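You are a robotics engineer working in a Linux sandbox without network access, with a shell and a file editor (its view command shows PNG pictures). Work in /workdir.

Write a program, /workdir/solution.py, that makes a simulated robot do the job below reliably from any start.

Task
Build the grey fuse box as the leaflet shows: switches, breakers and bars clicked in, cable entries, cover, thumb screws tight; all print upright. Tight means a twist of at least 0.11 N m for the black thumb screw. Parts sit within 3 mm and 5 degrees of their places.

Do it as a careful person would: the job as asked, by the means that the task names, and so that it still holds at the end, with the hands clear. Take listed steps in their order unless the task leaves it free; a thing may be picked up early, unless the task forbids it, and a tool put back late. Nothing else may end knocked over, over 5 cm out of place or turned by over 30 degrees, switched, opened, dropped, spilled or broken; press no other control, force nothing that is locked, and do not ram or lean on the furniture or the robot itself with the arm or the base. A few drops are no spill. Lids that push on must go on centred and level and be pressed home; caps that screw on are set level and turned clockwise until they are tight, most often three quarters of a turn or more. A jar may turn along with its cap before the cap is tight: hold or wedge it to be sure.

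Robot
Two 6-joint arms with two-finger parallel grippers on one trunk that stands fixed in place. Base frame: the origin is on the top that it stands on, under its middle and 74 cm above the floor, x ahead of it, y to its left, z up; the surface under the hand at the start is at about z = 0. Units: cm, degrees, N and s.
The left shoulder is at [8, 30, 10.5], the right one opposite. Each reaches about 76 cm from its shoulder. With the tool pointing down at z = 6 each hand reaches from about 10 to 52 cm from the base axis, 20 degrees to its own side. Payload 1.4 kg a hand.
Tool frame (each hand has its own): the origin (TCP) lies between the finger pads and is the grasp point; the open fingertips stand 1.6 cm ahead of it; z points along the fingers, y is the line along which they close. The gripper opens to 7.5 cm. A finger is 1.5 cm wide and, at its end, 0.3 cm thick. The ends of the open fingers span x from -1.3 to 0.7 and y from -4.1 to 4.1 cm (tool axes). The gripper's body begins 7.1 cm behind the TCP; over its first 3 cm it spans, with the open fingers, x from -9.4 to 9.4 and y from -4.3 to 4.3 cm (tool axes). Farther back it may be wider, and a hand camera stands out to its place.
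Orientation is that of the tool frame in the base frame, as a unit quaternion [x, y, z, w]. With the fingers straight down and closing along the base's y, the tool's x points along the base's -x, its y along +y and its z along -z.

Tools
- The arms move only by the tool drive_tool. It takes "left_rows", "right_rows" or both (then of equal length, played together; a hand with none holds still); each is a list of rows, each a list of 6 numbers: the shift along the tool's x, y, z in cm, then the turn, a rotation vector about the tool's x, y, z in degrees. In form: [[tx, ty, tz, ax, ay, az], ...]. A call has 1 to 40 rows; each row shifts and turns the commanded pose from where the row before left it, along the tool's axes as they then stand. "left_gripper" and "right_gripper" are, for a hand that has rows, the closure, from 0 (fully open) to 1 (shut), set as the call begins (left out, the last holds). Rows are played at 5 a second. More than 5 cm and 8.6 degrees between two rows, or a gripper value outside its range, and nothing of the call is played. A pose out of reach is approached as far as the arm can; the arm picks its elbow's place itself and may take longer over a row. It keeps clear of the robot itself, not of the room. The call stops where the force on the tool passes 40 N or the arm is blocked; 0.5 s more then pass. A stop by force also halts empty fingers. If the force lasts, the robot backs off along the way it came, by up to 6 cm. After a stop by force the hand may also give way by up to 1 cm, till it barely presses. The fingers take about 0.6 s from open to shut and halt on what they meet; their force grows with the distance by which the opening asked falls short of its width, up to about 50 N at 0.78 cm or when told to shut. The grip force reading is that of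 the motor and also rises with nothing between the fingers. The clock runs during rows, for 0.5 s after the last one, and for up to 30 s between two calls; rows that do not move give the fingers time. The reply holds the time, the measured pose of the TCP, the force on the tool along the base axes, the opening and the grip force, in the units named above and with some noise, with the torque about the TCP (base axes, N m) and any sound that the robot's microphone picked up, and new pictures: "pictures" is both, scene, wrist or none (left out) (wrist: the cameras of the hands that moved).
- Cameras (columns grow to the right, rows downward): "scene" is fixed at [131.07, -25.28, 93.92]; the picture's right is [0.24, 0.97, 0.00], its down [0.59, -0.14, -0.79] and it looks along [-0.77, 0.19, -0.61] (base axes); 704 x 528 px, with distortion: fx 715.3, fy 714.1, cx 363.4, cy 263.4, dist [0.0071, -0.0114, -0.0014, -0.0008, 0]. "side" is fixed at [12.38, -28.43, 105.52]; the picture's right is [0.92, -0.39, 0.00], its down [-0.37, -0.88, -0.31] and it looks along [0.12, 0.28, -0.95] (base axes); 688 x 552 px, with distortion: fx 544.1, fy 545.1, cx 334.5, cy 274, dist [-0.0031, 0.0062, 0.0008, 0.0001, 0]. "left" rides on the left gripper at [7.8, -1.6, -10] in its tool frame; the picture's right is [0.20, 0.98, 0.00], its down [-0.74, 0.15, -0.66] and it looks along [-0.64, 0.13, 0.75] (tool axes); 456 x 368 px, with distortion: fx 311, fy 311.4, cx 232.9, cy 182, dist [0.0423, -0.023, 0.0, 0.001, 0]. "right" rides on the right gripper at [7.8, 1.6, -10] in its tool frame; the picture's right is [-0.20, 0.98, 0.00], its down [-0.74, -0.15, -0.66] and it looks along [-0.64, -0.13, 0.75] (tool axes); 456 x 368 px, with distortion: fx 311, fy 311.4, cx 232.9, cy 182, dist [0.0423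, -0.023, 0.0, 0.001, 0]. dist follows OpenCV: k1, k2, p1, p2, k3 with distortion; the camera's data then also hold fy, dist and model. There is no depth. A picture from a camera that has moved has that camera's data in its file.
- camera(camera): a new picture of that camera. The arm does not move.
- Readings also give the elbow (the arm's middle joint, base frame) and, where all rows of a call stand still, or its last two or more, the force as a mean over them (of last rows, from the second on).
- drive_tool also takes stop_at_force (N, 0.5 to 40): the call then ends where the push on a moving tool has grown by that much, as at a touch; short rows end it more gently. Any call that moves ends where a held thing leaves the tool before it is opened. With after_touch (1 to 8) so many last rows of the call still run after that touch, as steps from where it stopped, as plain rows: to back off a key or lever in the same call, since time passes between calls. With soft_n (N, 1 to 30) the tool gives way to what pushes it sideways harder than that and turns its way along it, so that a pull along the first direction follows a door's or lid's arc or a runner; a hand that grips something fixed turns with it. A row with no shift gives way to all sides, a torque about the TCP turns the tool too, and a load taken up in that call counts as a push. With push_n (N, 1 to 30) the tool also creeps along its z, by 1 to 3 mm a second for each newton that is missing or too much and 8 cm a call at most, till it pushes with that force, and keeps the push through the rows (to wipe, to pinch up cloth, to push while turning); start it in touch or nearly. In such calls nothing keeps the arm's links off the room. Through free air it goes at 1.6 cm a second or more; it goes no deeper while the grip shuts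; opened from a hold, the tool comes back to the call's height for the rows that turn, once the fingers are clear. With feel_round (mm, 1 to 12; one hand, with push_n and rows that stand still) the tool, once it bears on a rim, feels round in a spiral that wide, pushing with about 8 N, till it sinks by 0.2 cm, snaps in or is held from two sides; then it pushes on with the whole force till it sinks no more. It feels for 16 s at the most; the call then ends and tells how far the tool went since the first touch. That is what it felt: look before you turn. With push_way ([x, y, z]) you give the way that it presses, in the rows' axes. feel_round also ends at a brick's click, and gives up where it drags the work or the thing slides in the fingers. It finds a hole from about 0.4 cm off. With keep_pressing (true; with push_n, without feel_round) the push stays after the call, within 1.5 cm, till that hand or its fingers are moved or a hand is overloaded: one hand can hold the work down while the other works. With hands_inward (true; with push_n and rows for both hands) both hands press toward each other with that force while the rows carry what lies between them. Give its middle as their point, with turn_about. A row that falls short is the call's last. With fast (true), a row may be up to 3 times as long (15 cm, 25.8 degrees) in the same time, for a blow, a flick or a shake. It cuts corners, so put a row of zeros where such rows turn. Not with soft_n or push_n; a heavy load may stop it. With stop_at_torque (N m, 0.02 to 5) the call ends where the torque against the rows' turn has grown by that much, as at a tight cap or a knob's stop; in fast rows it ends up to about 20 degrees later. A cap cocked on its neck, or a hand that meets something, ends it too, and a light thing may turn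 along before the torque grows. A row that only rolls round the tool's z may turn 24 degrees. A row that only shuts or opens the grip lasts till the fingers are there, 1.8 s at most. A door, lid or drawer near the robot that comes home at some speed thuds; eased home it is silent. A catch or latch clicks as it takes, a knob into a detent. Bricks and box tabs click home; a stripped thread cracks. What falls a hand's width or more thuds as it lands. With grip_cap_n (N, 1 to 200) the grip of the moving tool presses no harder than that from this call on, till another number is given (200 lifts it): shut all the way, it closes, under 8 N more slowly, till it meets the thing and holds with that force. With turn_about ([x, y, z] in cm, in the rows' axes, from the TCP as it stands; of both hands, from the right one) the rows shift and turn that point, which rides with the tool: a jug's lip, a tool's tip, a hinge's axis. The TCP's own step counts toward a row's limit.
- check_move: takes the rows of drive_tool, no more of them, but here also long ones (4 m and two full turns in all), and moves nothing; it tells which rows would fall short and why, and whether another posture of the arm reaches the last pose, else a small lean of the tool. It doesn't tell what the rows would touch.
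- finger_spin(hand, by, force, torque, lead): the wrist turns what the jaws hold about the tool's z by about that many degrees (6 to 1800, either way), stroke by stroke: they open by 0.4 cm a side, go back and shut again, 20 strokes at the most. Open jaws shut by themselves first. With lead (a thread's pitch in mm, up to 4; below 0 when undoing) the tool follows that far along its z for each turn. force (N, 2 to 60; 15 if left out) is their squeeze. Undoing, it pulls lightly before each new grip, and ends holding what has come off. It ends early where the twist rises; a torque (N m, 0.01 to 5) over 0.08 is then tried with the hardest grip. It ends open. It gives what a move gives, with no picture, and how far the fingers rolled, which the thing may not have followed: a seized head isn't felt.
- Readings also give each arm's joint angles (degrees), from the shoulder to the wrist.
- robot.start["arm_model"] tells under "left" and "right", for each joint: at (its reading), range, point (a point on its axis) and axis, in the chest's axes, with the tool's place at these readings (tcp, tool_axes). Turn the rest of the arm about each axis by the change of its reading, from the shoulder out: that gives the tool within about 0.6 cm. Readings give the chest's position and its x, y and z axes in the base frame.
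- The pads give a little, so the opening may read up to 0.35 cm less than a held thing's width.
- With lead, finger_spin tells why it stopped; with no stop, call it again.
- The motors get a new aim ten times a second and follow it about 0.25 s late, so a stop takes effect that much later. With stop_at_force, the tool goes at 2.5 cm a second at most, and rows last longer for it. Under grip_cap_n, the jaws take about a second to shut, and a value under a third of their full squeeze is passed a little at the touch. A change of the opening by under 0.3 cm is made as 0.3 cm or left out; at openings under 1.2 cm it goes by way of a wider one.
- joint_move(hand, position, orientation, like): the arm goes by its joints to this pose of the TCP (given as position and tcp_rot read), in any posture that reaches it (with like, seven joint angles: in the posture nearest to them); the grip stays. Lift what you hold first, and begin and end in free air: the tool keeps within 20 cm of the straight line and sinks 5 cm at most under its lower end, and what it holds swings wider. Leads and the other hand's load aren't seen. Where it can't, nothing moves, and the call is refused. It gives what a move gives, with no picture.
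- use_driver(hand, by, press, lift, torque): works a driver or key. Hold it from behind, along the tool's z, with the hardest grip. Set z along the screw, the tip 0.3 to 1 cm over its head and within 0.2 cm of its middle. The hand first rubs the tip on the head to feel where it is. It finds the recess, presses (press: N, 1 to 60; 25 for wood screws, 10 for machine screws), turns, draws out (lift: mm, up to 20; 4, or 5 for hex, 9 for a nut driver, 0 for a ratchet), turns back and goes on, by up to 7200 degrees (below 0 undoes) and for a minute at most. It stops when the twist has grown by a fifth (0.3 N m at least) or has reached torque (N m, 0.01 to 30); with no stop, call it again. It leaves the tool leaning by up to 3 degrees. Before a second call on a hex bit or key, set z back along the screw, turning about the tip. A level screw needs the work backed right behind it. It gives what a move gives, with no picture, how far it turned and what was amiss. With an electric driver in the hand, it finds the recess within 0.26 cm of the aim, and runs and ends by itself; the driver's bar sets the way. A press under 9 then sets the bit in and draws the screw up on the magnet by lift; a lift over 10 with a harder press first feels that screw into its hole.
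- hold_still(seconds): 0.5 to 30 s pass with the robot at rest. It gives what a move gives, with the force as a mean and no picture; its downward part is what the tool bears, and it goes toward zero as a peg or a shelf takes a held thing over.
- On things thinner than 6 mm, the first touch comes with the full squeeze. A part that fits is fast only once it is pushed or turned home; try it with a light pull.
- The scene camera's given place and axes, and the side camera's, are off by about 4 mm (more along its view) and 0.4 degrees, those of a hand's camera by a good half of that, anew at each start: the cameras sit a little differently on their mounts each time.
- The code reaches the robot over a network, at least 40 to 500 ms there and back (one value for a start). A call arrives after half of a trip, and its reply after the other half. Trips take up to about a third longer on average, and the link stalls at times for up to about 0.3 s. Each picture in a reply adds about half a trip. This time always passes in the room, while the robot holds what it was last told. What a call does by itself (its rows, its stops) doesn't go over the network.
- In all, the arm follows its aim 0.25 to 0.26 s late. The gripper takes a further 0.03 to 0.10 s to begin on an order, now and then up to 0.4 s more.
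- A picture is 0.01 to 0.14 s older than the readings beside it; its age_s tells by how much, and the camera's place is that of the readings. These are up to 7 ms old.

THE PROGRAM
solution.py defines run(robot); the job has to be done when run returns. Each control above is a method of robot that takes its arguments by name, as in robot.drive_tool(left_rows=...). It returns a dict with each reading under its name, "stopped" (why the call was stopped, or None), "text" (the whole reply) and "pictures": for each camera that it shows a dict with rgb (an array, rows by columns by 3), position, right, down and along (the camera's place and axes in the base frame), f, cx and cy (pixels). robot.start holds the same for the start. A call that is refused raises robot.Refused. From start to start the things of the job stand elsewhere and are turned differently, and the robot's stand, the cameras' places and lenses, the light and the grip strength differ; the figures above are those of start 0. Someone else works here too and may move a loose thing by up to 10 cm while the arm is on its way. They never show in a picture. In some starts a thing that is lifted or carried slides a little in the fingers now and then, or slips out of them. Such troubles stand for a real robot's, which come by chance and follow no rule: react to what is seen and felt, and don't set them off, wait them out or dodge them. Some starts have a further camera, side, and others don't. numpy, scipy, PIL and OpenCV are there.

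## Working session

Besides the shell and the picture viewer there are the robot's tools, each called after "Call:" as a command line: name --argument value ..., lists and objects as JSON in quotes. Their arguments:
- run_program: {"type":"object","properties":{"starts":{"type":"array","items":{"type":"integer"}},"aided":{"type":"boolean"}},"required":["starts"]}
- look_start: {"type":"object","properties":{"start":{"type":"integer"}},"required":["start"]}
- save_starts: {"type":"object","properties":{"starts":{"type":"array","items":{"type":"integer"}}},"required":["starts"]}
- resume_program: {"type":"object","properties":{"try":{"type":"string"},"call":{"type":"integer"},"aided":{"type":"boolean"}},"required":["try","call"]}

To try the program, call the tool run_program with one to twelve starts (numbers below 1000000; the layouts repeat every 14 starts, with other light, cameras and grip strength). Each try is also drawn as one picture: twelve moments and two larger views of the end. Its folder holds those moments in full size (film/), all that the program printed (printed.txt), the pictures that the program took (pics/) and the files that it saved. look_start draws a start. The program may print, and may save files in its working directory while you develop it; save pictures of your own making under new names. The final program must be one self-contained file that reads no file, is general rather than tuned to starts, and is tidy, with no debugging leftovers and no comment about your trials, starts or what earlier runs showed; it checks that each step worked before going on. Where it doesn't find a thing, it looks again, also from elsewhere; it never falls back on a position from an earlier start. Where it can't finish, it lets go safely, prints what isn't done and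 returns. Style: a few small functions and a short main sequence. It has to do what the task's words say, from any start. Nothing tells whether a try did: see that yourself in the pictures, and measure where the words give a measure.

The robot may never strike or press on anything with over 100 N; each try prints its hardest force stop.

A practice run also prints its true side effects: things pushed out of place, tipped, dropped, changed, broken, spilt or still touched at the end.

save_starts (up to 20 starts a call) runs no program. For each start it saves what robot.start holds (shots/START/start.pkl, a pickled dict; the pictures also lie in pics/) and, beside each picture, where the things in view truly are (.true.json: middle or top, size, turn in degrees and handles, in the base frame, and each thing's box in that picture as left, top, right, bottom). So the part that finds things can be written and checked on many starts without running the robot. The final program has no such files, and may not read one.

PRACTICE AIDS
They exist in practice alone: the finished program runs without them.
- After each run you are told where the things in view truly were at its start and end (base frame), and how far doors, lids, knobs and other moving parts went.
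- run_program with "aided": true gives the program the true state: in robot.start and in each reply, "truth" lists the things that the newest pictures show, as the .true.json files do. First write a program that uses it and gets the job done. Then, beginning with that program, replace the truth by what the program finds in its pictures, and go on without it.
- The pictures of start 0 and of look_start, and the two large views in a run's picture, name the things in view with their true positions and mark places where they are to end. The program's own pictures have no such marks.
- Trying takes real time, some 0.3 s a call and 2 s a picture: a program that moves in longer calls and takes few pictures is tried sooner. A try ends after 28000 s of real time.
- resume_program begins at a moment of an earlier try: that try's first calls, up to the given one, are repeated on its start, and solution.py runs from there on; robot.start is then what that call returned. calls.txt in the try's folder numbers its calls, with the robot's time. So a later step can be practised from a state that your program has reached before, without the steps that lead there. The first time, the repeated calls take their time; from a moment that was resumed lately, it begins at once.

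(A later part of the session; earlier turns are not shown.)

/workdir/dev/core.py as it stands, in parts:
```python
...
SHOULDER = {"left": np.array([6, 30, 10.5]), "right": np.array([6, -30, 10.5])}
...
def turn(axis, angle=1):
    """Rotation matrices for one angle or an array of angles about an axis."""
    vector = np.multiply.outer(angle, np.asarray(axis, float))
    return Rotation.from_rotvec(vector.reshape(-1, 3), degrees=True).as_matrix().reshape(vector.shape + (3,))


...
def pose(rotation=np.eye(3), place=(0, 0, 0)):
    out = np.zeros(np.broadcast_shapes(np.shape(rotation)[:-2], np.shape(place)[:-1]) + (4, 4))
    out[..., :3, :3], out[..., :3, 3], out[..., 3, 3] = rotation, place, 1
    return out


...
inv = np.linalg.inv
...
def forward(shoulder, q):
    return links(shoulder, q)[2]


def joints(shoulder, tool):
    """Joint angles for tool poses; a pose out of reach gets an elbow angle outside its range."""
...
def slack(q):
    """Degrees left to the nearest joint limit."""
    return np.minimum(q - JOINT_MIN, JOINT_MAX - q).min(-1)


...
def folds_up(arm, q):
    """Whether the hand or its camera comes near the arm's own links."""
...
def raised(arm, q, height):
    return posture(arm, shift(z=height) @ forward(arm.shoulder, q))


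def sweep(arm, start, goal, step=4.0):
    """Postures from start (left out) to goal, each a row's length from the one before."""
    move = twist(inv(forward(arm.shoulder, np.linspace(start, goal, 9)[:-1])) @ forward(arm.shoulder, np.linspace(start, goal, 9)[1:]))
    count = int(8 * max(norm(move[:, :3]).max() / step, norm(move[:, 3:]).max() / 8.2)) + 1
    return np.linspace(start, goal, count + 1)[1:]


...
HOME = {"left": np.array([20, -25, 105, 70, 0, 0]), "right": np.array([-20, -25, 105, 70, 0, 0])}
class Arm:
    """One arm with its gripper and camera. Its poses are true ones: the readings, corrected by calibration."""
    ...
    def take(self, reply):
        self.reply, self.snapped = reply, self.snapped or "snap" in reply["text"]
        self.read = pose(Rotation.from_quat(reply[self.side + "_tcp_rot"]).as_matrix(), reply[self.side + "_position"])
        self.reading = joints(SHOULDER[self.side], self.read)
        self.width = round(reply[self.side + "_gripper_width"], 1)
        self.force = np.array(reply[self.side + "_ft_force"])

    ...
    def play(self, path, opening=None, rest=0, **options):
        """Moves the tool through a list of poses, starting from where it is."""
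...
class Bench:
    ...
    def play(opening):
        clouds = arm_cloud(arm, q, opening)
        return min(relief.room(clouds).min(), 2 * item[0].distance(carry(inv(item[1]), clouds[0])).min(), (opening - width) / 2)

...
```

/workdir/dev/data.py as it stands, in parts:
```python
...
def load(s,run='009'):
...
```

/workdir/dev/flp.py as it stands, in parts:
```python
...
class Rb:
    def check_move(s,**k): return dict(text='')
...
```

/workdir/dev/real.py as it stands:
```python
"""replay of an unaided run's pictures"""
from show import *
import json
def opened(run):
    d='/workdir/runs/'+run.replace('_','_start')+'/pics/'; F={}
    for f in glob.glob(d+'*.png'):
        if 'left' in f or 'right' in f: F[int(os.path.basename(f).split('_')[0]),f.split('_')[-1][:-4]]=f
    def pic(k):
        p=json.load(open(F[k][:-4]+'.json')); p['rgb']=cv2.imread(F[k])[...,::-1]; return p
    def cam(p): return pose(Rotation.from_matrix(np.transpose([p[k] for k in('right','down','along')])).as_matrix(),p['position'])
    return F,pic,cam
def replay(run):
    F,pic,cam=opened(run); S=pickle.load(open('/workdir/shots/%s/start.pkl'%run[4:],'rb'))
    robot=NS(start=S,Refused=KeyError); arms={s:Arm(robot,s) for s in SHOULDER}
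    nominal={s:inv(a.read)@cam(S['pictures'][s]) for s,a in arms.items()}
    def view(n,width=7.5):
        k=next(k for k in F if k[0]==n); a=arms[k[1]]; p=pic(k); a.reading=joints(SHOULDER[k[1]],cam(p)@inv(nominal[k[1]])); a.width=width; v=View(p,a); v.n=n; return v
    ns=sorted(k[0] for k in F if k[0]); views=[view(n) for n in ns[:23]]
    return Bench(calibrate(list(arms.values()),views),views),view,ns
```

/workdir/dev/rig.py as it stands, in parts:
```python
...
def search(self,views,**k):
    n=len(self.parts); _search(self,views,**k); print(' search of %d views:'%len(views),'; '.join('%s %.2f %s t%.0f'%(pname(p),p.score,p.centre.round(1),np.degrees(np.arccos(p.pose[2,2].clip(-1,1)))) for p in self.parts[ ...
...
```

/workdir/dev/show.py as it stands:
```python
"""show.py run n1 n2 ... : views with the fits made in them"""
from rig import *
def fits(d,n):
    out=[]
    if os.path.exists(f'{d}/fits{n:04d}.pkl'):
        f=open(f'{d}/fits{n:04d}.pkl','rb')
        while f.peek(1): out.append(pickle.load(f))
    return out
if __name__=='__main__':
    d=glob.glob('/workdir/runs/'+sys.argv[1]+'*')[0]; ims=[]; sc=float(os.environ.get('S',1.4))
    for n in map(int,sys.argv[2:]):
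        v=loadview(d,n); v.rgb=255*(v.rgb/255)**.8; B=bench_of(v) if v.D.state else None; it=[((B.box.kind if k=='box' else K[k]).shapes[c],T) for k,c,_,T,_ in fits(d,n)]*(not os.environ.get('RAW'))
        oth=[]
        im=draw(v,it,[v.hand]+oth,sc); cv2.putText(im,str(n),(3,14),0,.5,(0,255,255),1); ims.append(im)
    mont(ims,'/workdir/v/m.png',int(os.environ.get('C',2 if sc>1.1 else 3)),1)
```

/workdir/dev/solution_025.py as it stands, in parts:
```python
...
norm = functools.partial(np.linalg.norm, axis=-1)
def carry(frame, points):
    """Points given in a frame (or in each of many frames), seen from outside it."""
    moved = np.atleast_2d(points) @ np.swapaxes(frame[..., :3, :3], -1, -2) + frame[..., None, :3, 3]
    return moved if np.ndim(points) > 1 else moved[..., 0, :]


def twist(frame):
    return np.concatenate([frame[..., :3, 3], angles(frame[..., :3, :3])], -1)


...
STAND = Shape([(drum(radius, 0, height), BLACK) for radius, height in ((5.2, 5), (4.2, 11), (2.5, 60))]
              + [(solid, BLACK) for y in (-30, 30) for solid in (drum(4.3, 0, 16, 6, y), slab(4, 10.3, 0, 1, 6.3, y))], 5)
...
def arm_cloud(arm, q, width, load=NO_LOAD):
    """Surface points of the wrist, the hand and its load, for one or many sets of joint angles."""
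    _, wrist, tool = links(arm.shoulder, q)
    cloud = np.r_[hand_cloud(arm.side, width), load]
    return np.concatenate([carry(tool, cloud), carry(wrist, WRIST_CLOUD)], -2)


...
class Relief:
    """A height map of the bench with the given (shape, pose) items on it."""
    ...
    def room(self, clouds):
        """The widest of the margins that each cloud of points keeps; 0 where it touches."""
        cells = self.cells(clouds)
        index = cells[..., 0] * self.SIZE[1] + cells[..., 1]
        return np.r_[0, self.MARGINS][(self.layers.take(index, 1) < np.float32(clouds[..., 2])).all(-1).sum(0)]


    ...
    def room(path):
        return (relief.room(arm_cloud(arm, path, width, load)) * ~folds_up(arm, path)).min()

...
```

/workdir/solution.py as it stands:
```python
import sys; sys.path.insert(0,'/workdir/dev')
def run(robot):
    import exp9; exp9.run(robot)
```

Call:
resume_program --try "028_start401" --call 296

```text
start 401: the program ran to its end; ended at 307 s after 16 calls; force stops 0; side effects: none; picture: runs/029_start401/film.png
truly, at the start (base frame, cm): black cable entry middle [18.9, -6.6, 1.4], turned -5.0 degrees; black cable entry middle [17.2, -28.9, 1.4], turned 144.0 degrees; white fuse box cover middle [39.5, -21.0, 3.3], turned -90.0 degrees; red main switch middle [51.9, 27.5, 2.5], turned 0.0 degrees; black trip switch middle [51.3, 16.9, 2.7], turned 0.0 degrees; blue circuit breaker middle [28.5, 20.6, 5.0], turned -90.0 degrees; blue circuit breaker middle [28.5, 30.2, 5.0], turned -90.0 degrees; blue circuit breaker middle [28.5, 35.0, 5.0], turned -90.0 degrees; yellow circuit breaker middle [28.5, 25.4, 5.0], turned -90.0 degrees; yellow circuit breaker middle [28.5, 39.8, 5.0], turned -90.0 degrees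; blue neutral bar middle [45.3, 35.1, 1.9], turned -24.0 degrees; green earth bar middle [36.4, 40.6, 1.9], turned -106.0 degrees; black thumb screw middle [20.0, -8.8, 1.3], turned 42.0 degrees; black thumb screw middle [25.7, -16.0, 2.5], turned -117.0 degrees; grey fuse box middle [36.0, 5.0, 4.2], turned -90.0 degrees; fuse box kit board middle [36.0, 5.0, 1.5], turned -90.0 degrees
truly, at the end (base frame, cm): black cable entry middle [18.9, -6.6, 1.4], turned -5.0 degrees; black cable entry middle [17.2, -28.9, 1.4], turned 144.0 degrees; white fuse box cover middle [39.5, -21.0, 3.3], turned -90.0 degrees; red main switch middle [16.7, -14.3, 3.8], turned -90.0 degrees; black trip switch middle [51.3, 16.9, 2.7], turned 0.0 degrees; blue circuit breaker middle [28.5, 20.6, 5.0], turned -90.0 degrees; blue circuit breaker middle [28.5, 30.2, 5.0], turned -90.0 degrees; blue circuit breaker middle [28.5, 35.0, 5.0], turned -90.0 degrees; yellow circuit breaker middle [28.5, 25.4, 5.0], turned -90.0 degrees; yellow circuit breaker middle [28.5, 39.8, 5.0], turned -90.0 degrees; blue neutral bar middle [45.3, 35.1, 1.9], turned -24.0 degrees; green earth bar middle [36.4, 40.6, 1.9], turned -106.0 degrees; black thumb screw middle [20.0, -8.8, 1.3], turned 42.0 degrees; black thumb screw middle [25.9, -16.2, 2.5], turned -44.0 degrees; fuse box kit board middle [36.0, 5.0, 1.5], turned -90.0 degrees; grey fuse box middle [36.0, 5.0, 4.2], turned -90.0 degrees
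truly, parts that move: white mailer tuck flap turns from 90 (shut) to 0 (open) degrees: -0 at the start, -0 to -0 on the way, -0 at the end
```

View /workdir/v/a.png

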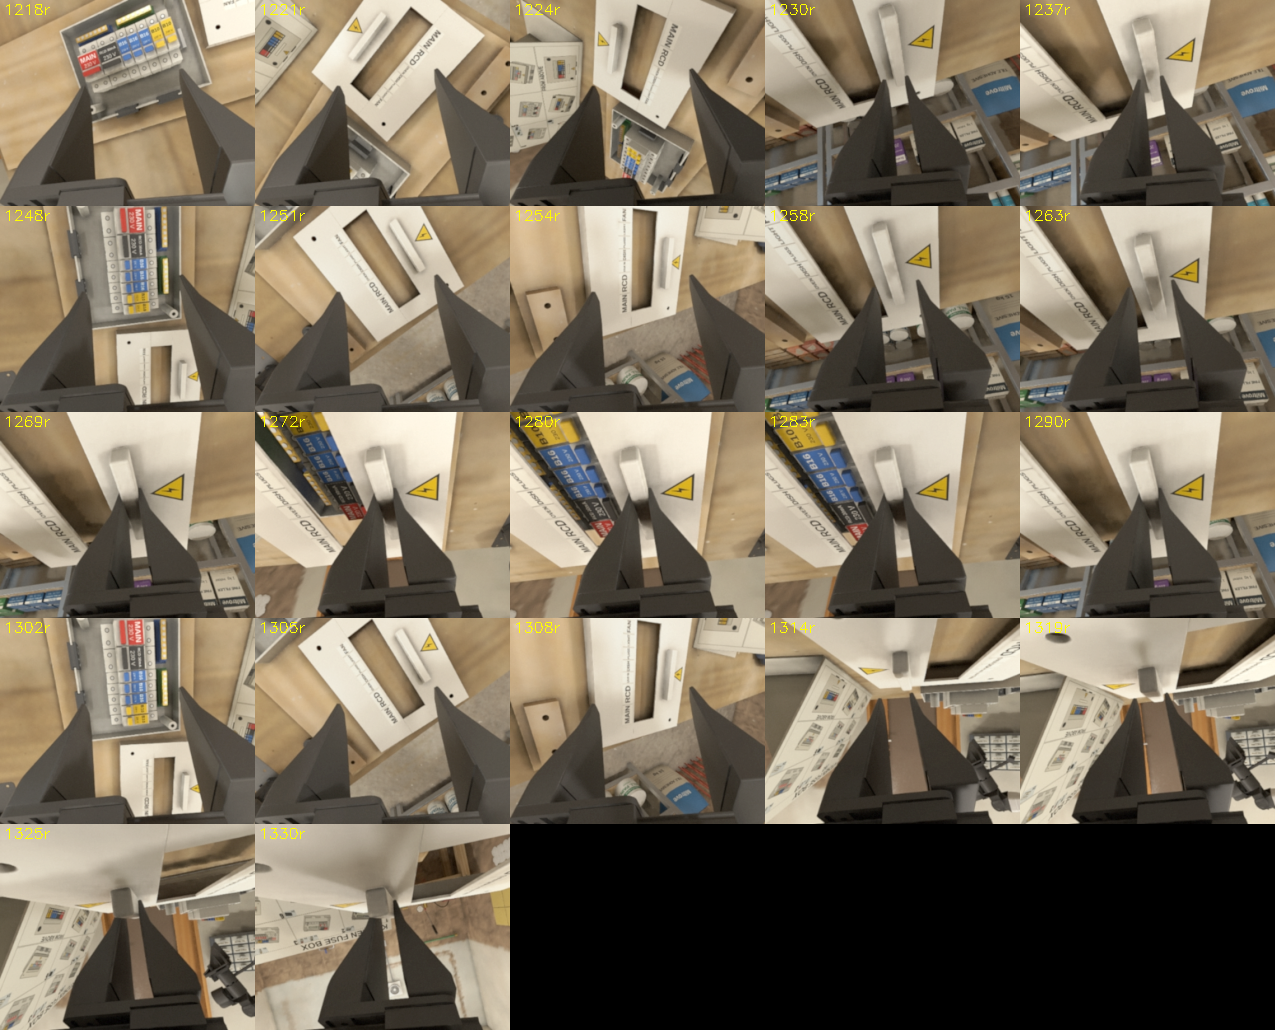

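```bash
cd /workdir; cut -c1-520 runs/029_start401/log.txt | grep -v "^left_\|^chest"
```

```text
time_s: 302.0
right_position: [17.02, -17.84, 9.77]
right_tcp_rot: [0.65, 0.62, 0.286, -0.333]
right_ft_force: [0.1, 1.1, 0.5]
right_torque: [-0.02, 0.05, 0.05]
right_gripper_width: 7.46
right_finger_force: 0.0
right_joint angles: [-17.7, -20.5, 0.0, 152.5, 72.2, 42.4, 64.3]
right_elbow: [-0.91, -27.8, 35.2]
right joints allow a turn about the tool's z of: [0.0, -90.0]
stops so far: 1
stopped in row 1 (right hand): the arm was blocked (arm near the robot's body); the commanded pose is now the measured one
q [-17.6 -20.3 152.4  72.2 -47.6  64.2] slack 15.774018423880278 folds False
stay -> every row is in reach
j0 -1 -> every row is in reach
j0 +1 -> every row is in reach
j1 -1 -> every row is in reach
j1 +1 -> every row is in reach
j2 -1 -> every row is in reach
j2 +1 -> right hand would fall short: row 1, 2, 3 (row 1: the arm would meet the robot's body; short by 0.8 cm and 2.0 degrees; no clear posture reaches the last pose from here)
j3 -1 -> every row is in reach
j3 +1 -> right hand would fall short: row 1, 2, 3 (row 1: the arm would meet the robot's body; short by 0.5 cm and 2.0 degrees; no clear posture reaches the last pose from here)
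j4 -1 -> every row is in reach
j4 +1 -> right hand would fall short: row 1, 2, 3 (row 1: the arm would meet the robot's body; short by 0.5 cm and 2.0 degrees; no clear posture reaches the last pose from here; it does with the tool turned by [2.0, 22.0, 20.0] degrees about the base axes)
j5 -1 -> every row is in reach
j5 +1 -> right hand would fall short: row 2, 3 (row 2: the arm would meet the robot's body; short by 0.2 cm and 3.0 degrees; no clear posture reaches the last pose from here; it does with the tool turned by [4.0, 9.0, 11.0] degrees about the base axes)
up -> right hand would fall short: row 1, 2, 3, 4 (row 1: the arm would meet the robot's body; short by 0.9 cm and 0.0 degrees; another posture of the arm reaches the last pose)
home -> every row is in reach
home fine -> every row is in reach
```

```bash
cd /workdir; cat > dev/exp9.py <<'E'
from rig import *
def run(robot):
    sys.stdout=open('log.txt','w',buffering=1); rng=np.random.default_rng(1); A={}
    for side in SHOULDER:
        a=A[side]=Arm.__new__(Arm); a.robot=robot; a.side=side; a.offsets=np.zeros(6); a.shoulder=SHOULDER[side]; a.snapped=False; a.take(robot.start)
    for a in A.values():
        a.take(robot.hold_still(seconds=.5)); a.play(forward(a.shoulder,sweep(a,a.q,raised(a,a.q,8)))); a.play(forward(a.shoulder,sweep(a,a.q,HOME[a.side])))
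    out=[]
    while len(out)<2600:
        a=A['right' if len(out)%5 else 'left']; s=1 if a.side=='right' else -1
        if len(out)<5: a.take(robot.hold_still(seconds=.5))
        p=np.array([rng.uniform(6,34),s*rng.uniform(-50,14),rng.uniform(1,26)])
        R=turn(Z,rng.uniform(0,360))@turn(X,180)@turn(Y,rng.uniform(-70,70))@turn(X,rng.uniform(-30,30))
        q=joints(a.shoulder,pose(R,p))
        if slack(q)<2 or q[2]<105 and rng.random()<.8: continue
        way=np.linspace(a.q,q,31)[1:]
        rows=a.rows(forward(a.shoulder,way),(400,400))
        try: t=robot.check_move(**{a.side+'_rows':rows})['text']
        except robot.Refused as e: print('refused',e); continue
        out.append((a.side,a.q,q,t))
        if len(out)%100==0: pickle.dump(out,open('fold.pkl','wb')); print(len(out),sum('body' in o[3] for o in out))
E
cat > dev/t.py <<'E'
from real import *
for run,ns in(('028_396',(1314,1319,1325,1330)),('028_401',(296,301,307,313,325))):
    F,pic,cam=opened(run); S=pickle.load(open('/workdir/shots/386/start.pkl','rb')); a=Arm(NS(start=S),'right'); nom=inv(a.read)@cam(S['pictures']['right'])
    for n in ns:
        if (n,'right') in F: T=cam(pic((n,'right')))@inv(nom); q=joints(SHOULDER['right'],T); print(run,n,q.round(),T[:3,3].round(1),'tilt %.0f'%np.degrees(np.arccos(-T[2,2])),folds_up(a,q))
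E
dev/py dev/t.py
```

```text
028_396 1314 [ -14.   36.   73.   84.  -52. -106.] [ 46.7 -29.6   8.9] tilt 53 False
028_396 1319 [ -12.   39.   72.   84.  -52. -103.] [ 46.4 -27.8   7.5] tilt 54 False
028_396 1325 [-10.  38.  71.  84. -52. -98.] [ 46.4 -26.5   8.3] tilt 53 False
028_396 1330 [ 62.  53. -57. 151.  37.  43.] [37.5 13.9 20.3] tilt 48 True
028_401 296 [94. 37. 72. 74. 41. 96.] [11.1 12.7  6.5] tilt 42 False
028_401 301 [92. 39. 74. 71. 42. 94.] [12.6 12.7  4.6] tilt 42 False
028_401 307 [90. 38. 74. 70. 42. 91.] [14.  12.5  5.2] tilt 42 False
028_401 313 [ -5. -28. 155.  61. -47.  84.] [ 17.3 -15.7   8.7] tilt 48 False
028_401 325 [-18. -21. 153.  72. -48.  65.] [ 17.  -17.8   9.7] tilt 52 False
```

Call:
run_program --starts '[386]'

```text
start 386: the program ran to its end; ended at 176 s after 2623 calls; force stops 0; side effects: none; picture: runs/030_start386/film.png
truly, at the start (base frame, cm): black cable entry middle [19.7, -37.1, 1.4], turned 49.0 degrees; black cable entry middle [20.0, 7.1, 0.7], turned 72.0 degrees; white fuse box cover middle [39.5, -26.0, 3.3], turned -90.0 degrees; red main switch middle [41.5, 23.6, 5.0], turned -90.0 degrees; black trip switch middle [42.7, 17.7, 3.0], turned 114.0 degrees; blue circuit breaker middle [28.5, 15.6, 5.0], turned -90.0 degrees; blue circuit breaker middle [28.5, 25.2, 5.0], turned -90.0 degrees; blue circuit breaker middle [28.5, 30.0, 5.0], turned -90.0 degrees; yellow circuit breaker middle [28.5, 20.4, 5.0], turned -90.0 degrees; yellow circuit breaker middle [28.5, 34.8, 5.0], turned -90.0 degrees; blue neutral bar middle [51.7, 29.8, 1.5], turned 173.0 degrees; green earth bar middle [48.2, 34.4, 1.9], turned 179.0 degrees; black thumb screw middle [20.6, -23.8, 1.3],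 turned 126.0 degrees; black thumb screw middle [21.4, -29.3, 1.4], turned -39.0 degrees; grey fuse box middle [36.0, 0.0, 4.2], turned -90.0 degrees; fuse box kit board middle [36.0, 0.0, 1.5], turned -90.0 degrees
truly, at the end (base frame, cm): black cable entry middle [19.7, -37.1, 1.4], turned 49.0 degrees; black cable entry middle [20.0, 7.1, 0.7], turned 72.0 degrees; white fuse box cover middle [39.5, -26.0, 3.3], turned -90.0 degrees; red main switch middle [41.5, 23.6, 5.0], turned -90.0 degrees; black trip switch middle [42.7, 17.7, 3.0], turned 114.0 degrees; blue circuit breaker middle [28.5, 15.6, 5.0], turned -90.0 degrees; blue circuit breaker middle [28.5, 25.2, 5.0], turned -90.0 degrees; blue circuit breaker middle [28.5, 30.0, 5.0], turned -90.0 degrees; yellow circuit breaker middle [28.5, 20.4, 5.0], turned -90.0 degrees; yellow circuit breaker middle [28.5, 34.8, 5.0], turned -90.0 degrees; blue neutral bar middle [51.7, 29.8, 1.5], turned 173.0 degrees; green earth bar middle [48.2, 34.4, 1.9], turned 179.0 degrees; black thumb screw middle [20.6, -23.8, 1.3], turned 126.0 degrees; black thumb screw middle [21.4, -29.3, 1.4], turned -39.0 degrees; fuse box kit board middle [36.0, 0.0, 1.5], turned -90.0 degrees; grey fuse box middle [36.0, 0.0, 4.2], turned -90.0 degrees
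```

```bash
cd /workdir; cp dev/solution_025.py solution.py; cat > dev/fold.py <<'E'
from rig import *
import collections
D=pickle.load(open('/workdir/runs/030_start386/fold.pkl','rb'))
free,edge=[],[]; why=collections.Counter()
M=np.array([-1,1,1,1,-1,-1])
for side,q0,q,t in D:
    m=M if side=='left' else 1; q0,q=q0*m,q*m
    r=re.search(r'\(row (\d+): ([^;]*); short by ([\d.]+) cm and ([\d.]+) deg',t); why[r[2] if r else t[:30]]+=1
    k=int(r[1]) if r else 31
    free+=[q0+(q-q0)*i/30 for i in range(k-1,0,-3)]
    if r and 'body' in r[2]:
        a,b=(forward(SHOULDER['right'],q0+(q-q0)*i/30) for i in(k-1,k)); st=norm(twist(inv(a)@b)[3:])
        edge.append(q0+(q-q0)*(k-min(1,float(r[4])/st))/30)
free,edge=np.array(free),np.array(edge); arm=NS(shoulder=SHOULDER['right'])
if __name__=='__main__':
    print(why,len(free),len(edge)); print('edge flagged',folds_up(arm,edge).mean(),'free flagged',folds_up(arm,free).mean())
    rel=Relief([(STAND,pose())]); a=NS(shoulder=SHOULDER['right'],side='right')
    r=np.array([rel.room(arm_cloud(a,q,7.5)) for q in edge]); f=folds_up(arm,edge)
    print('edge neither',((r>0)&~f).mean(),'stand room at edges',collections.Counter(r))
    for q,x in list(zip(edge[(r>0)&~f],r[(r>0)&~f]))[:40]: T=forward(SHOULDER['right'],q); print(q.round(),T[:3,3].round(),'cam',carry(T,np.array([8,1.6,-10.])).round(),x)
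E
dev/py dev/fold.py
```

```text
Counter({'every row is in reach': 2061, "the arm would meet the robot's body": 539}) 25096 539
edge flagged 0.11317254174397032 free flagged 0.0030682180427159707
edge neither 0.46567717996289426 stand room at edges Counter({np.float64(0.0): 266, np.float64(1.0): 101, np.float64(2.0): 85, np.float64(0.6): 39, np.float64(0.2): 21, np.float64(0.4): 19, np.float64(0.1): 8})
[129. -51. 140.  78.  25. -67.] [  9. -16.  13.] cam [ 15. -21.  23.] 0.4
[-52.   5. 134.  70.  -6.  21.] [ 15. -36.   4.] cam [ 17. -33.  16.] 1.0
[-52. -39. 138.  73. -46. -65.] [ 20. -34.  11.] cam [  8. -37.  13.] 0.2
[ 46. -12. 141.  68.  -5.  29.] [ 10. -21.   4.] cam [  4. -20.  16.] 1.0
[ 41. -10. 153.  67.  43. -44.] [ 19. -37.   7.] cam [ 16. -34.  19.] 1.0
[ 41. -26. 151.  76.  53. -57.] [ 21. -37.  12.] cam [ 17. -35.  24.] 1.0
[-17. -38. 132.  77. -16. -20.] [ 17. -30.  12.] cam [  7. -31.  19.] 0.6
[-89. -21. 140.  75. -10.  82.] [ 13. -41.   6.] cam [ 20. -44.  17.] 2.0
[-36.   6. 141.  76. -38.  10.] [ 18. -25.   8.] cam [ 16. -29.  20.] 1.0
[ 23. -12. 150.  55. -41.  94.] [ 13. -11.   6.] cam [ 18. -10.  18.] 1.0
[ 85. -20. 140.  66.  13. -49.] [ 14. -18.   6.] cam [ 16. -24.  17.] 2.0
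[-109.  -40.  148.   70.  -45.  -79.] [ 11. -43.   7.] cam [  0. -36.   8.] 1.0
[-26. -36. 136.  81.  -8.  78.] [ 18. -29.  10.] cam [ 21. -23.  21.] 0.6
[-13. -25. 137.  73.  -4.  33.] [ 16. -29.   7.] cam [ 13. -23.  18.] 2.0
[  4. -46. 146.  65. -18.  63.] [ 17. -20.   9.] cam [ 12. -16.  19.] 2.0
[  9. -27. 131.  76. -28. -22.] [ 16. -22.  11.] cam [  9. -29.  19.] 0.2
[ 92. -40. 149.  69.  35. -50.] [ 18. -21.   9.] cam [ 17. -28.  20.] 1.0
[-64.  14. 129.  71.   1.   5.] [ 11. -40.   3.] cam [ 13. -38.  15.] 0.4
[-12. -27. 135.  79.  -3. -23.] [ 14. -32.   9.] cam [  7. -33.  20.] 1.0
[-81. -19. 134.  60.   4.  -4.] [  7. -46.   6.] cam [  7. -37.  15.] 0.2
[-42. -33. 138.  79. -26.  72.] [ 21. -28.  12.] cam [ 23. -26.  24.] 2.0
[ 23. -16. 147.  66. -36.  59.] [ 10. -15.   7.] cam [ 10. -14.  20.] 2.0
[-12. -16. 135.  71.  10. -16.] [ 16. -36.   7.] cam [ 10. -34.  18.] 0.2
[ -2. -24. 144.  65. -22.  22.] [ 16. -23.   6.] cam [ 10. -22.  17.] 1.0
[ 23. -39. 151.  59.  -9.  95.] [ 17. -18.   5.] cam [ 15. -12.  16.] 2.0
[ 45. -32. 141.  69.  17. -43.] [ 19. -28.   8.] cam [ 15. -34.  19.] 1.0
[-133.  -37.  147.   84.  -56.   57.] [ 14. -45.  16.] cam [ 11. -42.  28.] 1.0
[-73.  -2. 132.  64.   6.  -8.] [  8. -44.   4.] cam [  8. -38.  15.] 0.6
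[ 15. -45. 144.  74.  40.  88.] [ 19. -34.   8.] cam [ 17. -22.  11.] 1.0
[-31. -54. 147.  66.  20. -67.] [ 11. -44.  10.] cam [  2. -42.  19.] 1.0
[ 51. -41. 158.  56.  28. -51.] [ 20. -30.   4.] cam [ 15. -36.  14.] 0.6
[ 65.   1. 136.  71.  27. -10.] [ 17. -25.   6.] cam [ 12. -25.  17.] 0.2
[-67.  -3. 128.  76. -10.   1.] [ 13. -40.   7.] cam [ 12. -36.  20.] 2.0
[ -9.  -3. 139.  72. -14.  48.] [ 15. -24.   5.] cam [ 18. -20.  17.] 2.0
[-77. -28. 140.  74. -30.  24.] [ 17. -36.  10.] cam [ 15. -31.  21.] 1.0
[-39. -38. 133.  79.   0.  34.] [ 15. -34.  11.] cam [ 13. -25.  20.] 1.0
[-47. -28. 139.  70. -15.  36.] [ 18. -33.   8.] cam [ 17. -27.  19.] 2.0
[-84.  19. 124.  74.  -6.   4.] [  9. -42.   3.] cam [ 10. -42.  16.] 0.6
[-70. -18. 137.  69. -12. -58.] [ 10. -42.   5.] cam [  1. -40.  15.] 2.0
[-91. -33. 137.  82. -29.  79.] [ 18. -40.  13.] cam [ 20. -42.  26.] 1.0
```

```bash
cd /workdir; ls; ls dev | head -100; wc -l src/*; cat src/a_geo.py src/d_kit.py
```

```text
dev
pics
runs
shots
solution.py
src
src_bak_025
src_bak_0904
src_bak_2140
start0
v
__pycache__
a.log
a.txt
b.log
b.txt
ba0.py
boxobs.pkl
build.sh
cal.py
calib.pkl
calv.py
core.py
crops.py
data.py
det.py
det100.pkl
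det104.pkl
det112.pkl
det114.pkl
det115.pkl
det116.pkl
det117.pkl
det119.pkl
det120.pkl
det121.pkl
det122.pkl
det123.pkl
det124.pkl
det125.pkl
detall.sh
detshow.py
detview.py
dv.py
ent.py
exp1.py
exp2.py
exp3.py
exp4.py
exp5.py
exp6.py
exp7.py
exp8.py
exp9.py
exset.py
exview.py
fake.py
final.py
first.txt
fitbox.py
fitfing.py
fitparts.py
flp.py
fold.py
grv.py
huev.py
kin.py
lay.py
lay2.py
lg.sh
models0.py
mont.py
mv.py
oldviews.py
pl.py
plall.sh
plk.py
pls.py
pole.py
pp.py
py
reach.py
real.py
rev.py
rev2.py
rig.py
show.py
sight.pkl
sight.py
sm.py
smoke.py
solution_025.py
solution_028.py
srch.py
stats.pkl
stats.py
stiff.py
stk.py
sub.py
t.py
tilts.py
vis0.py
why.py
x6.py
zoom.py
  112 src/a_geo.py
   77 src/b_shape.py
  214 src/c_view.py
  125 src/d_kit.py
  150 src/e_room.py
  130 src/f_arm.py
  284 src/g_bench.py
  123 src/h_plan.py
  343 src/i_job.py
  117 src/j_main.py
 1675 total
"""Builds the kitchen fuse box with two arms and their hand cameras.

Units are cm, degrees and N; poses are 4x4 matrices. Every part is a small solid model that is
fitted to the edges in the hand pictures. Sightings of the box calibrate the arms as they work.
"""
import contextlib
import enum
import functools
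import itertools
from types import SimpleNamespace

import cv2
import numpy as np
from scipy.linalg import block_diag
from scipy.optimize import least_squares
from scipy.sparse import coo_matrix, csgraph
from scipy.spatial import ConvexHull
from scipy.spatial.transform import Rotation


class Trouble(Exception):
    """A step did not work."""


# ---------------------------------------------------------------- poses and arm geometry

X, Y, Z = np.eye(3)
SHOULDER = {"left": np.array([6, 30, 10.5]), "right": np.array([6, -30, 10.5])}
UPPER_ARM, FOREARM, WRIST, ELBOW_BEND = 26.41, 25.22, 7.46, 13.82
WRIST_TO_TCP = np.array([4.39, 0, 16.6])
JOINT_MIN = np.array([-148, -88, 2, -88, -88, -118])
JOINT_MAX = np.array([148, 118, 175, 88, 88, 118])
STIFFNESS = np.radians([8000, 8000, 8000, 1000, 1000, 1000])  # N cm per degree
OPENING = 7.5


def turn(axis, angle=1):
    """Rotation matrices for one angle or an array of angles about an axis."""
    vector = np.multiply.outer(angle, np.asarray(axis, float))
    return Rotation.from_rotvec(vector.reshape(-1, 3), degrees=True).as_matrix().reshape(vector.shape + (3,))


def angles(rotation):
    return Rotation.from_matrix(rotation).as_rotvec(degrees=True)


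def pose(rotation=np.eye(3), place=(0, 0, 0)):
    out = np.zeros(np.broadcast_shapes(np.shape(rotation)[:-2], np.shape(place)[:-1]) + (4, 4))
    out[..., :3, :3], out[..., :3, 3], out[..., 3, 3] = rotation, place, 1
    return out


def shift(x=0, y=0, z=0):
    return pose(place=(x, y, z))


inv = np.linalg.inv
norm = functools.partial(np.linalg.norm, axis=-1)


def carry(frame, points):
    """Points given in a frame (or in each of many frames), seen from outside it."""
    moved = np.atleast_2d(points) @ np.swapaxes(frame[..., :3, :3], -1, -2) + frame[..., None, :3, 3]
    return moved if np.ndim(points) > 1 else moved[..., 0, :]


def twist(frame):
    return np.concatenate([frame[..., :3, 3], angles(frame[..., :3, :3])], -1)


def unit(angle):
    """Direction in the arm's plane, so many degrees outward from straight up."""
    angle = np.radians(angle)
    return np.stack([np.sin(angle), 0 * angle, np.cos(angle)], -1)


def links(shoulder, q):
    """Elbow point, wrist frame and tool frame for joint angles q."""
    base = pose(turn(Z, q[..., 0]), shoulder)
    pitch = q[..., 1:4].sum(-1)
    elbow = 2 * X + UPPER_ARM * unit(q[..., 1])
    centre = elbow + FOREARM * unit(q[..., 1] + q[..., 2] - ELBOW_BEND) + WRIST * unit(pitch)
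    wrist = base @ pose(turn(Y, pitch), centre)
    tool = wrist @ pose(turn(X, q[..., 4]) @ turn(Z, q[..., 5])) @ pose(place=WRIST_TO_TCP)
    return (base @ pose(place=elbow))[..., :3, 3], wrist, tool


def forward(shoulder, q):
    return links(shoulder, q)[2]


def joints(shoulder, tool):
    """Joint angles for tool poses; a pose out of reach gets an elbow angle outside its range."""
    axes = tool[..., :3, :3]
    x, y, z = np.moveaxis(tool[..., :3, 3] - axes @ WRIST_TO_TCP - shoulder, -1, 0)
    heading = np.arctan2(y, x)
    cos, sin = np.cos(heading)[..., None], np.sin(heading)[..., None]
    out, across = cos * axes[..., 0, :] + sin * axes[..., 1, :], cos * axes[..., 1, :] - sin * axes[..., 0, :]
    pitch = np.arctan2(out[..., 2], axes[..., 2, 2]) % (2 * np.pi)
    reach, rise = np.hypot(x, y) - 2 - WRIST * np.sin(pitch), z - WRIST * np.cos(pitch)
    bend = np.arccos(np.clip((reach ** 2 + rise ** 2 - UPPER_ARM ** 2 - FOREARM ** 2) / (2 * UPPER_ARM * FOREARM), -1, 1))
    lean = np.arctan2(reach, rise) - np.arctan2(FOREARM * np.sin(bend), UPPER_ARM + FOREARM * np.cos(bend))
    elbow = np.where(bend > 0.1, bend + np.radians(ELBOW_BEND), -1)
    return np.degrees(np.stack([heading, lean, elbow, pitch - lean - elbow, -np.arcsin(across[..., 2].clip(-1, 1)),
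                                np.arctan2(across[..., 0], across[..., 1])], -1))


def slack(q):
    """Degrees left to the nearest joint limit."""
    return np.minimum(q - JOINT_MIN, JOINT_MAX - q).min(-1)


# ---------------------------------------------------------------- the kit
# Every model has its origin in the middle of its underside; print reads along +x with +y up.

GREY, WHITE, STEEL, BLACK = (190, 188, 180), (235, 230, 215), (225, 225, 225), (45, 45, 45)
BLUE, GREEN, YELLOW, RED = (50, 100, 200), (45, 135, 55), (230, 185, 35), (200, 40, 40)
BOARD_TOP = 1.2
POSTS = ((-9.5, -7), (9.5, 7))
SOCKETS = {BLUE: -5.8, GREEN: 2.8}


def box_solids():
    solids = [(slab(11.2, 9.2, 0, 0.4), GREY), (block(-11.5, 11.5, 9.2, 9.5, 0, 3.6), GREY),
              (block(-2.2, 2.2, -9.5, -9.2, 0, 3.6), GREY), (slab(10, 1.75, 1.3, 1.4), STEEL)]
    solids += [(slab(0.7, 0.25, 1.35, 1.41, 2.5 * k), (90, 85, 80)) for k in range(-3, 4)]
    for s, post in zip((-1, 1), POSTS):
        stop = [(s * 8.16, 1.4), (s * 9, 1.4), (s * 9, 3.7), (s * 8.45, 3.7), (s * 8.16, 3.3)]
        solids += [(block(s * 11.5, s * 11.2, -9.2, 9.2, 0, 3.6), GREY), (block(s * 5.8, s * 11.5, -9.5, -9.2, 0, 3.6), GREY),
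                   (block(s * 2.2, s * 5.8, -9.5, -9.2, 0, 0.8), GREY), (prism(1, -2, 2, stop), (100, 100, 100)),
                   (drum(0.8, 0.4, 6, *post), GREY), (drum(0.3, 5.9, 6.01, *post, sides=8), BLACK)]
        for colour, x in SOCKETS.items():
            solids += [(slab(3.85, 0.13, 0.4, 0.86, x, 6.7 + s * 0.93), colour), (slab(0.13, 0.8, 0.4, 0.86, x + s * 3.72, 6.7), colour)]
    return solids


def cover_solids():
    sign = prism(2, 2.6, 2.71, [(-1.45, -8.7), (1.45, -8.7), (0, -6.05)])
    solids = [(slab(4.5, 0.5, 2.7, 4.25, 0, -4.6), WHITE), (sign, (150, 120, 25))]
    for s, post in zip((-1, 1), POSTS):
        solids += [(block(-11.5, 11.5, s * 2.37, s * 9.5, 2.4, 2.7), WHITE), (block(s * 8.2, s * 11.5, -2.37, 2.37, 2.4, 2.7), WHITE),
                   (block(s * 11.2, s * 11.5, -9.5, 9.5, 0, 2.4), WHITE), (block(-11.2, 11.2, s * 9.2, s * 9.5, 0, 2.4), WHITE),
                   (drum(0.35, 2.6, 2.71, *post, sides=8), BLACK)]
    return solids


def module_solids(half, colour):
    solids = [(slab(half, 4.2, 0.7, 5.1), GREY), (slab(half, 2.26, 5.1, 6.95), GREY),
              (slab(half - 0.24, 0.36, 6.95, 7.56, 0, -1.1), colour), (slab(half - 0.1, 1.18, 6.85, 6.96, 0, 0.85), colour)]
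    for s in (-1, 1):
        solids.append((prism(0, -half, half, [(s * 4.2, 0), (s * 4.2, 0.7), (s * 1.8, 0.7), (s * 1.8, 0.45), (s * 2.13, 0)]), GREY))
        solids += [(drum(0.38, 5, 5.11, x, s * 3.3, 8), (150, 150, 145)) for x in ((-0.9, 0.9) if half > 1 else (0,))]
    return solids


def bar_solids(colour):
    return [(np.r_[slab(3.34, 0.54, 0, 0)[::2], slab(3.5, 0.7, 0.24, 1.8)], colour), (slab(3.3, 0.43, 1.8, 2.58), BRASS)]


def entry_solids():
    solids = [(slab(1.74, 0.22, 0, 2.8), BLACK)]
    for s in (-1, 1):
        solids.append((prism(0, -2.2, 2.2, [(s * 0.7, 0), (s * 0.7, 2.8), (s * 0.22, 2.8), (s * 0.22, 0.4), (s * 0.45, 0)]), BLACK))
        solids += [(drum(radius, s * 0.6, s * depth, x, 1.4)[:, [0, 2, 1]], colour) for x in (-1.02, 1.02)
                   for radius, depth, colour in ((0.72, 0.705, (140, 140, 135)), (0.44, 0.71, BLACK))]
    return solids


def screw_solids():
    return [(drum(1.22, 1.9, 3.1), BLACK), (drum(0.68, 1.5, 1.9), BLACK), (drum(0.24, 0, 1.5), ZINC)]


@functools.cache
def hand_shape(width, swell=0.0):
    """The gripper in its tool frame; swell fattens the fingers so that they safely hide their own edges."""
    tip, knuckle, root, slide = (1.6, -0.6, 0, 0.28), (-1.1, -3.17, 0.12, 0.76), (-4.76, -6.2, 0.29, 2.29), (-6.2, -9.4, 0.36, 2.36)
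    solids = [(block(-9, 0.6, -6, 6, -8, -6.3), BLACK)]
    for s, pair in itertools.product((-1, 1), ((tip, knuckle), (knuckle, root), ((-4.76, -9.4, 0.29, 2.29), slide))):
        corners = [(x, s * (width / 2 + y), z + swell) for z, back, inner, outer in pair
                   for x in (0.59 + swell, back - swell) for y in (inner - swell, outer + 2 * swell)]
        solids.append((np.array(corners), BLACK))
    return Shape(solids)


def tilted(axis, *tilts):
    return turn(axis, np.array(tilts))


class Kind:
    """A sort of part.

    models: its solids in each colour; signs: the hues and attitudes to look for; flip: the axis of a half turn that hardly shows;
    twins: how many turns about z leave it the same; faces: closing axis and extent of what the fingers may pinch;
    rests: attitudes to put it down in, from which it may rock upright; way_in: the point from which it is lowered into its seat;
    sight: the range of angles below the level at which the camera has to see it there;
    forces: the push that seats it, or several for a part that is pressed ever harder till it clicks."""

    def __init__(self, name, count, models, signs=(), flip=None, twins=1, faces=(), rests=(), way_in=3 * Z, sight=(27, 90), forces=(14, 24, 34), spacing=0.3):
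        self.name, self.count, self.signs, self.faces, self.sight = name, count, signs, faces, sight
        self.rests, self.way_in, self.forces, self.clicks = rests, way_in, forces, len(forces) > 1
        self.shapes = {colour: Shape(solids, spacing) for colour, solids in models.items()}
        self.shape = next(iter(self.shapes.values()))
        middle = pose(place=self.shape.centre)
        self.flips = [pose()] + ([] if flip is None else [middle @ pose(turn(flip, 180)) @ inv(middle)])
        self.twins = pose(turn(Z, np.arange(twins) * 360 / twins))


def module_kind(name, count, half, colours):
    signs = {Hue.PALE: tilted(Y, 90)} | {hue_of(colour).item(): tilted(Y, 0) for colour in colours}
    faces = [(1, slab(half, 2.26, 5.1, 6.95)), (2, slab(half, 1.1, 0.7, 6.96, 0, 0.6))] + [(2, slab(half, 0.9, 0, 5.11, 0, y)) for y in (-3.3, 3.3)]
    return Kind(name, count, {colour: module_solids(half, colour) for colour in colours}, signs, flip=Z,
                faces=faces, rests=tilted(Y, 0, 90, -90), way_in=(1, 0, 3.8))


def bar_kind(name, colour):
    faces = [(0, slab(3.5, 0.7, 0.24, 1.8)), (1, slab(1.5, 0.7, 0.6, 1.8)), (1, slab(1.5, 0.43, 1.8, 2.58)), (2, slab(1.5, 0.43, 0, 2.58))]
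    return Kind(name, 1, {colour: bar_solids(colour)}, {hue_of(colour).item(): tilted(X, 0, 90)}, twins=2,
                faces=faces, rests=tilted(X, 10, -10, 90, -90), way_in=1.5 * Z, spacing=0.25)


BOX = Kind("box", 1, {GREY: box_solids()}, spacing=0.4)
COVER = Kind("cover", 1, {WHITE: cover_solids()}, {Hue.PALE: tilted(X, 0)}, flip=Z,
             faces=[(1, slab(1.5, 0.5, 2.7, 4.25, 0, -4.6))], rests=tilted(X, 0), forces=(14,), spacing=0.4)
SWITCH = module_kind("switch", 2, 1.75, (RED, BLACK))
BREAKER = module_kind("breaker", 5, 0.85, (BLUE, YELLOW))
BARS = {BLUE: bar_kind("neutral bar", BLUE), GREEN: bar_kind("earth bar", GREEN)}
ENTRY = Kind("cable entry", 2, {BLACK: entry_solids()}, {Hue.DARK: np.r_[tilted(X, 0, 90), tilted(Y, 20, 90)]}, flip=X, twins=2,
             faces=[(0, slab(2.2, 0.7, 0, 2.8)), (1, slab(1.5, 0.7, 1, 2.8)), (2, slab(1.5, 0.7, 0, 2.8))],
             rests=tilted(X, 10, -10, 90, -90, 170, -170), way_in=3.7 * Z, forces=(20,), spacing=0.2)
SCREW = Kind("thumb screw", 2, {BLACK: screw_solids()}, {Hue.DARK: tilted(X, 0, 61, 93, 140, 180)}, twins=12,
             faces=[(0, slab(1.2, 0.4, 1.9, 3.1)), (0, slab(0.24, 0.3, 0, 1.5))], rests=tilted(X, 61, 93), way_in=2 * Z, sight=(16, 45), forces=(), spacing=0.15)
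HOLES = ((29.8, -10.7), (35.3, -10.7))
BOARD = Shape([(slab(38, 14, -BOARD_TOP, 0), WOOD), (slab(4.7, 2, 0, 1.8, 32.55, -10.7), WOOD)]
              + [(drum(0.36, 1.7, 1.81, *hole, sides=8), BLACK) for hole in HOLES], 0.6)
STAND = Shape([(drum(radius, 0, height), BLACK) for radius, height in ((5.2, 5), (4.2, 11), (2.5, 60))]
              + [(solid, BLACK) for y in (-30, 30) for solid in (drum(4.3, 0, 16, 6, y), slab(4, 10.3, 0, 1, 6.3, y))], 5)
```

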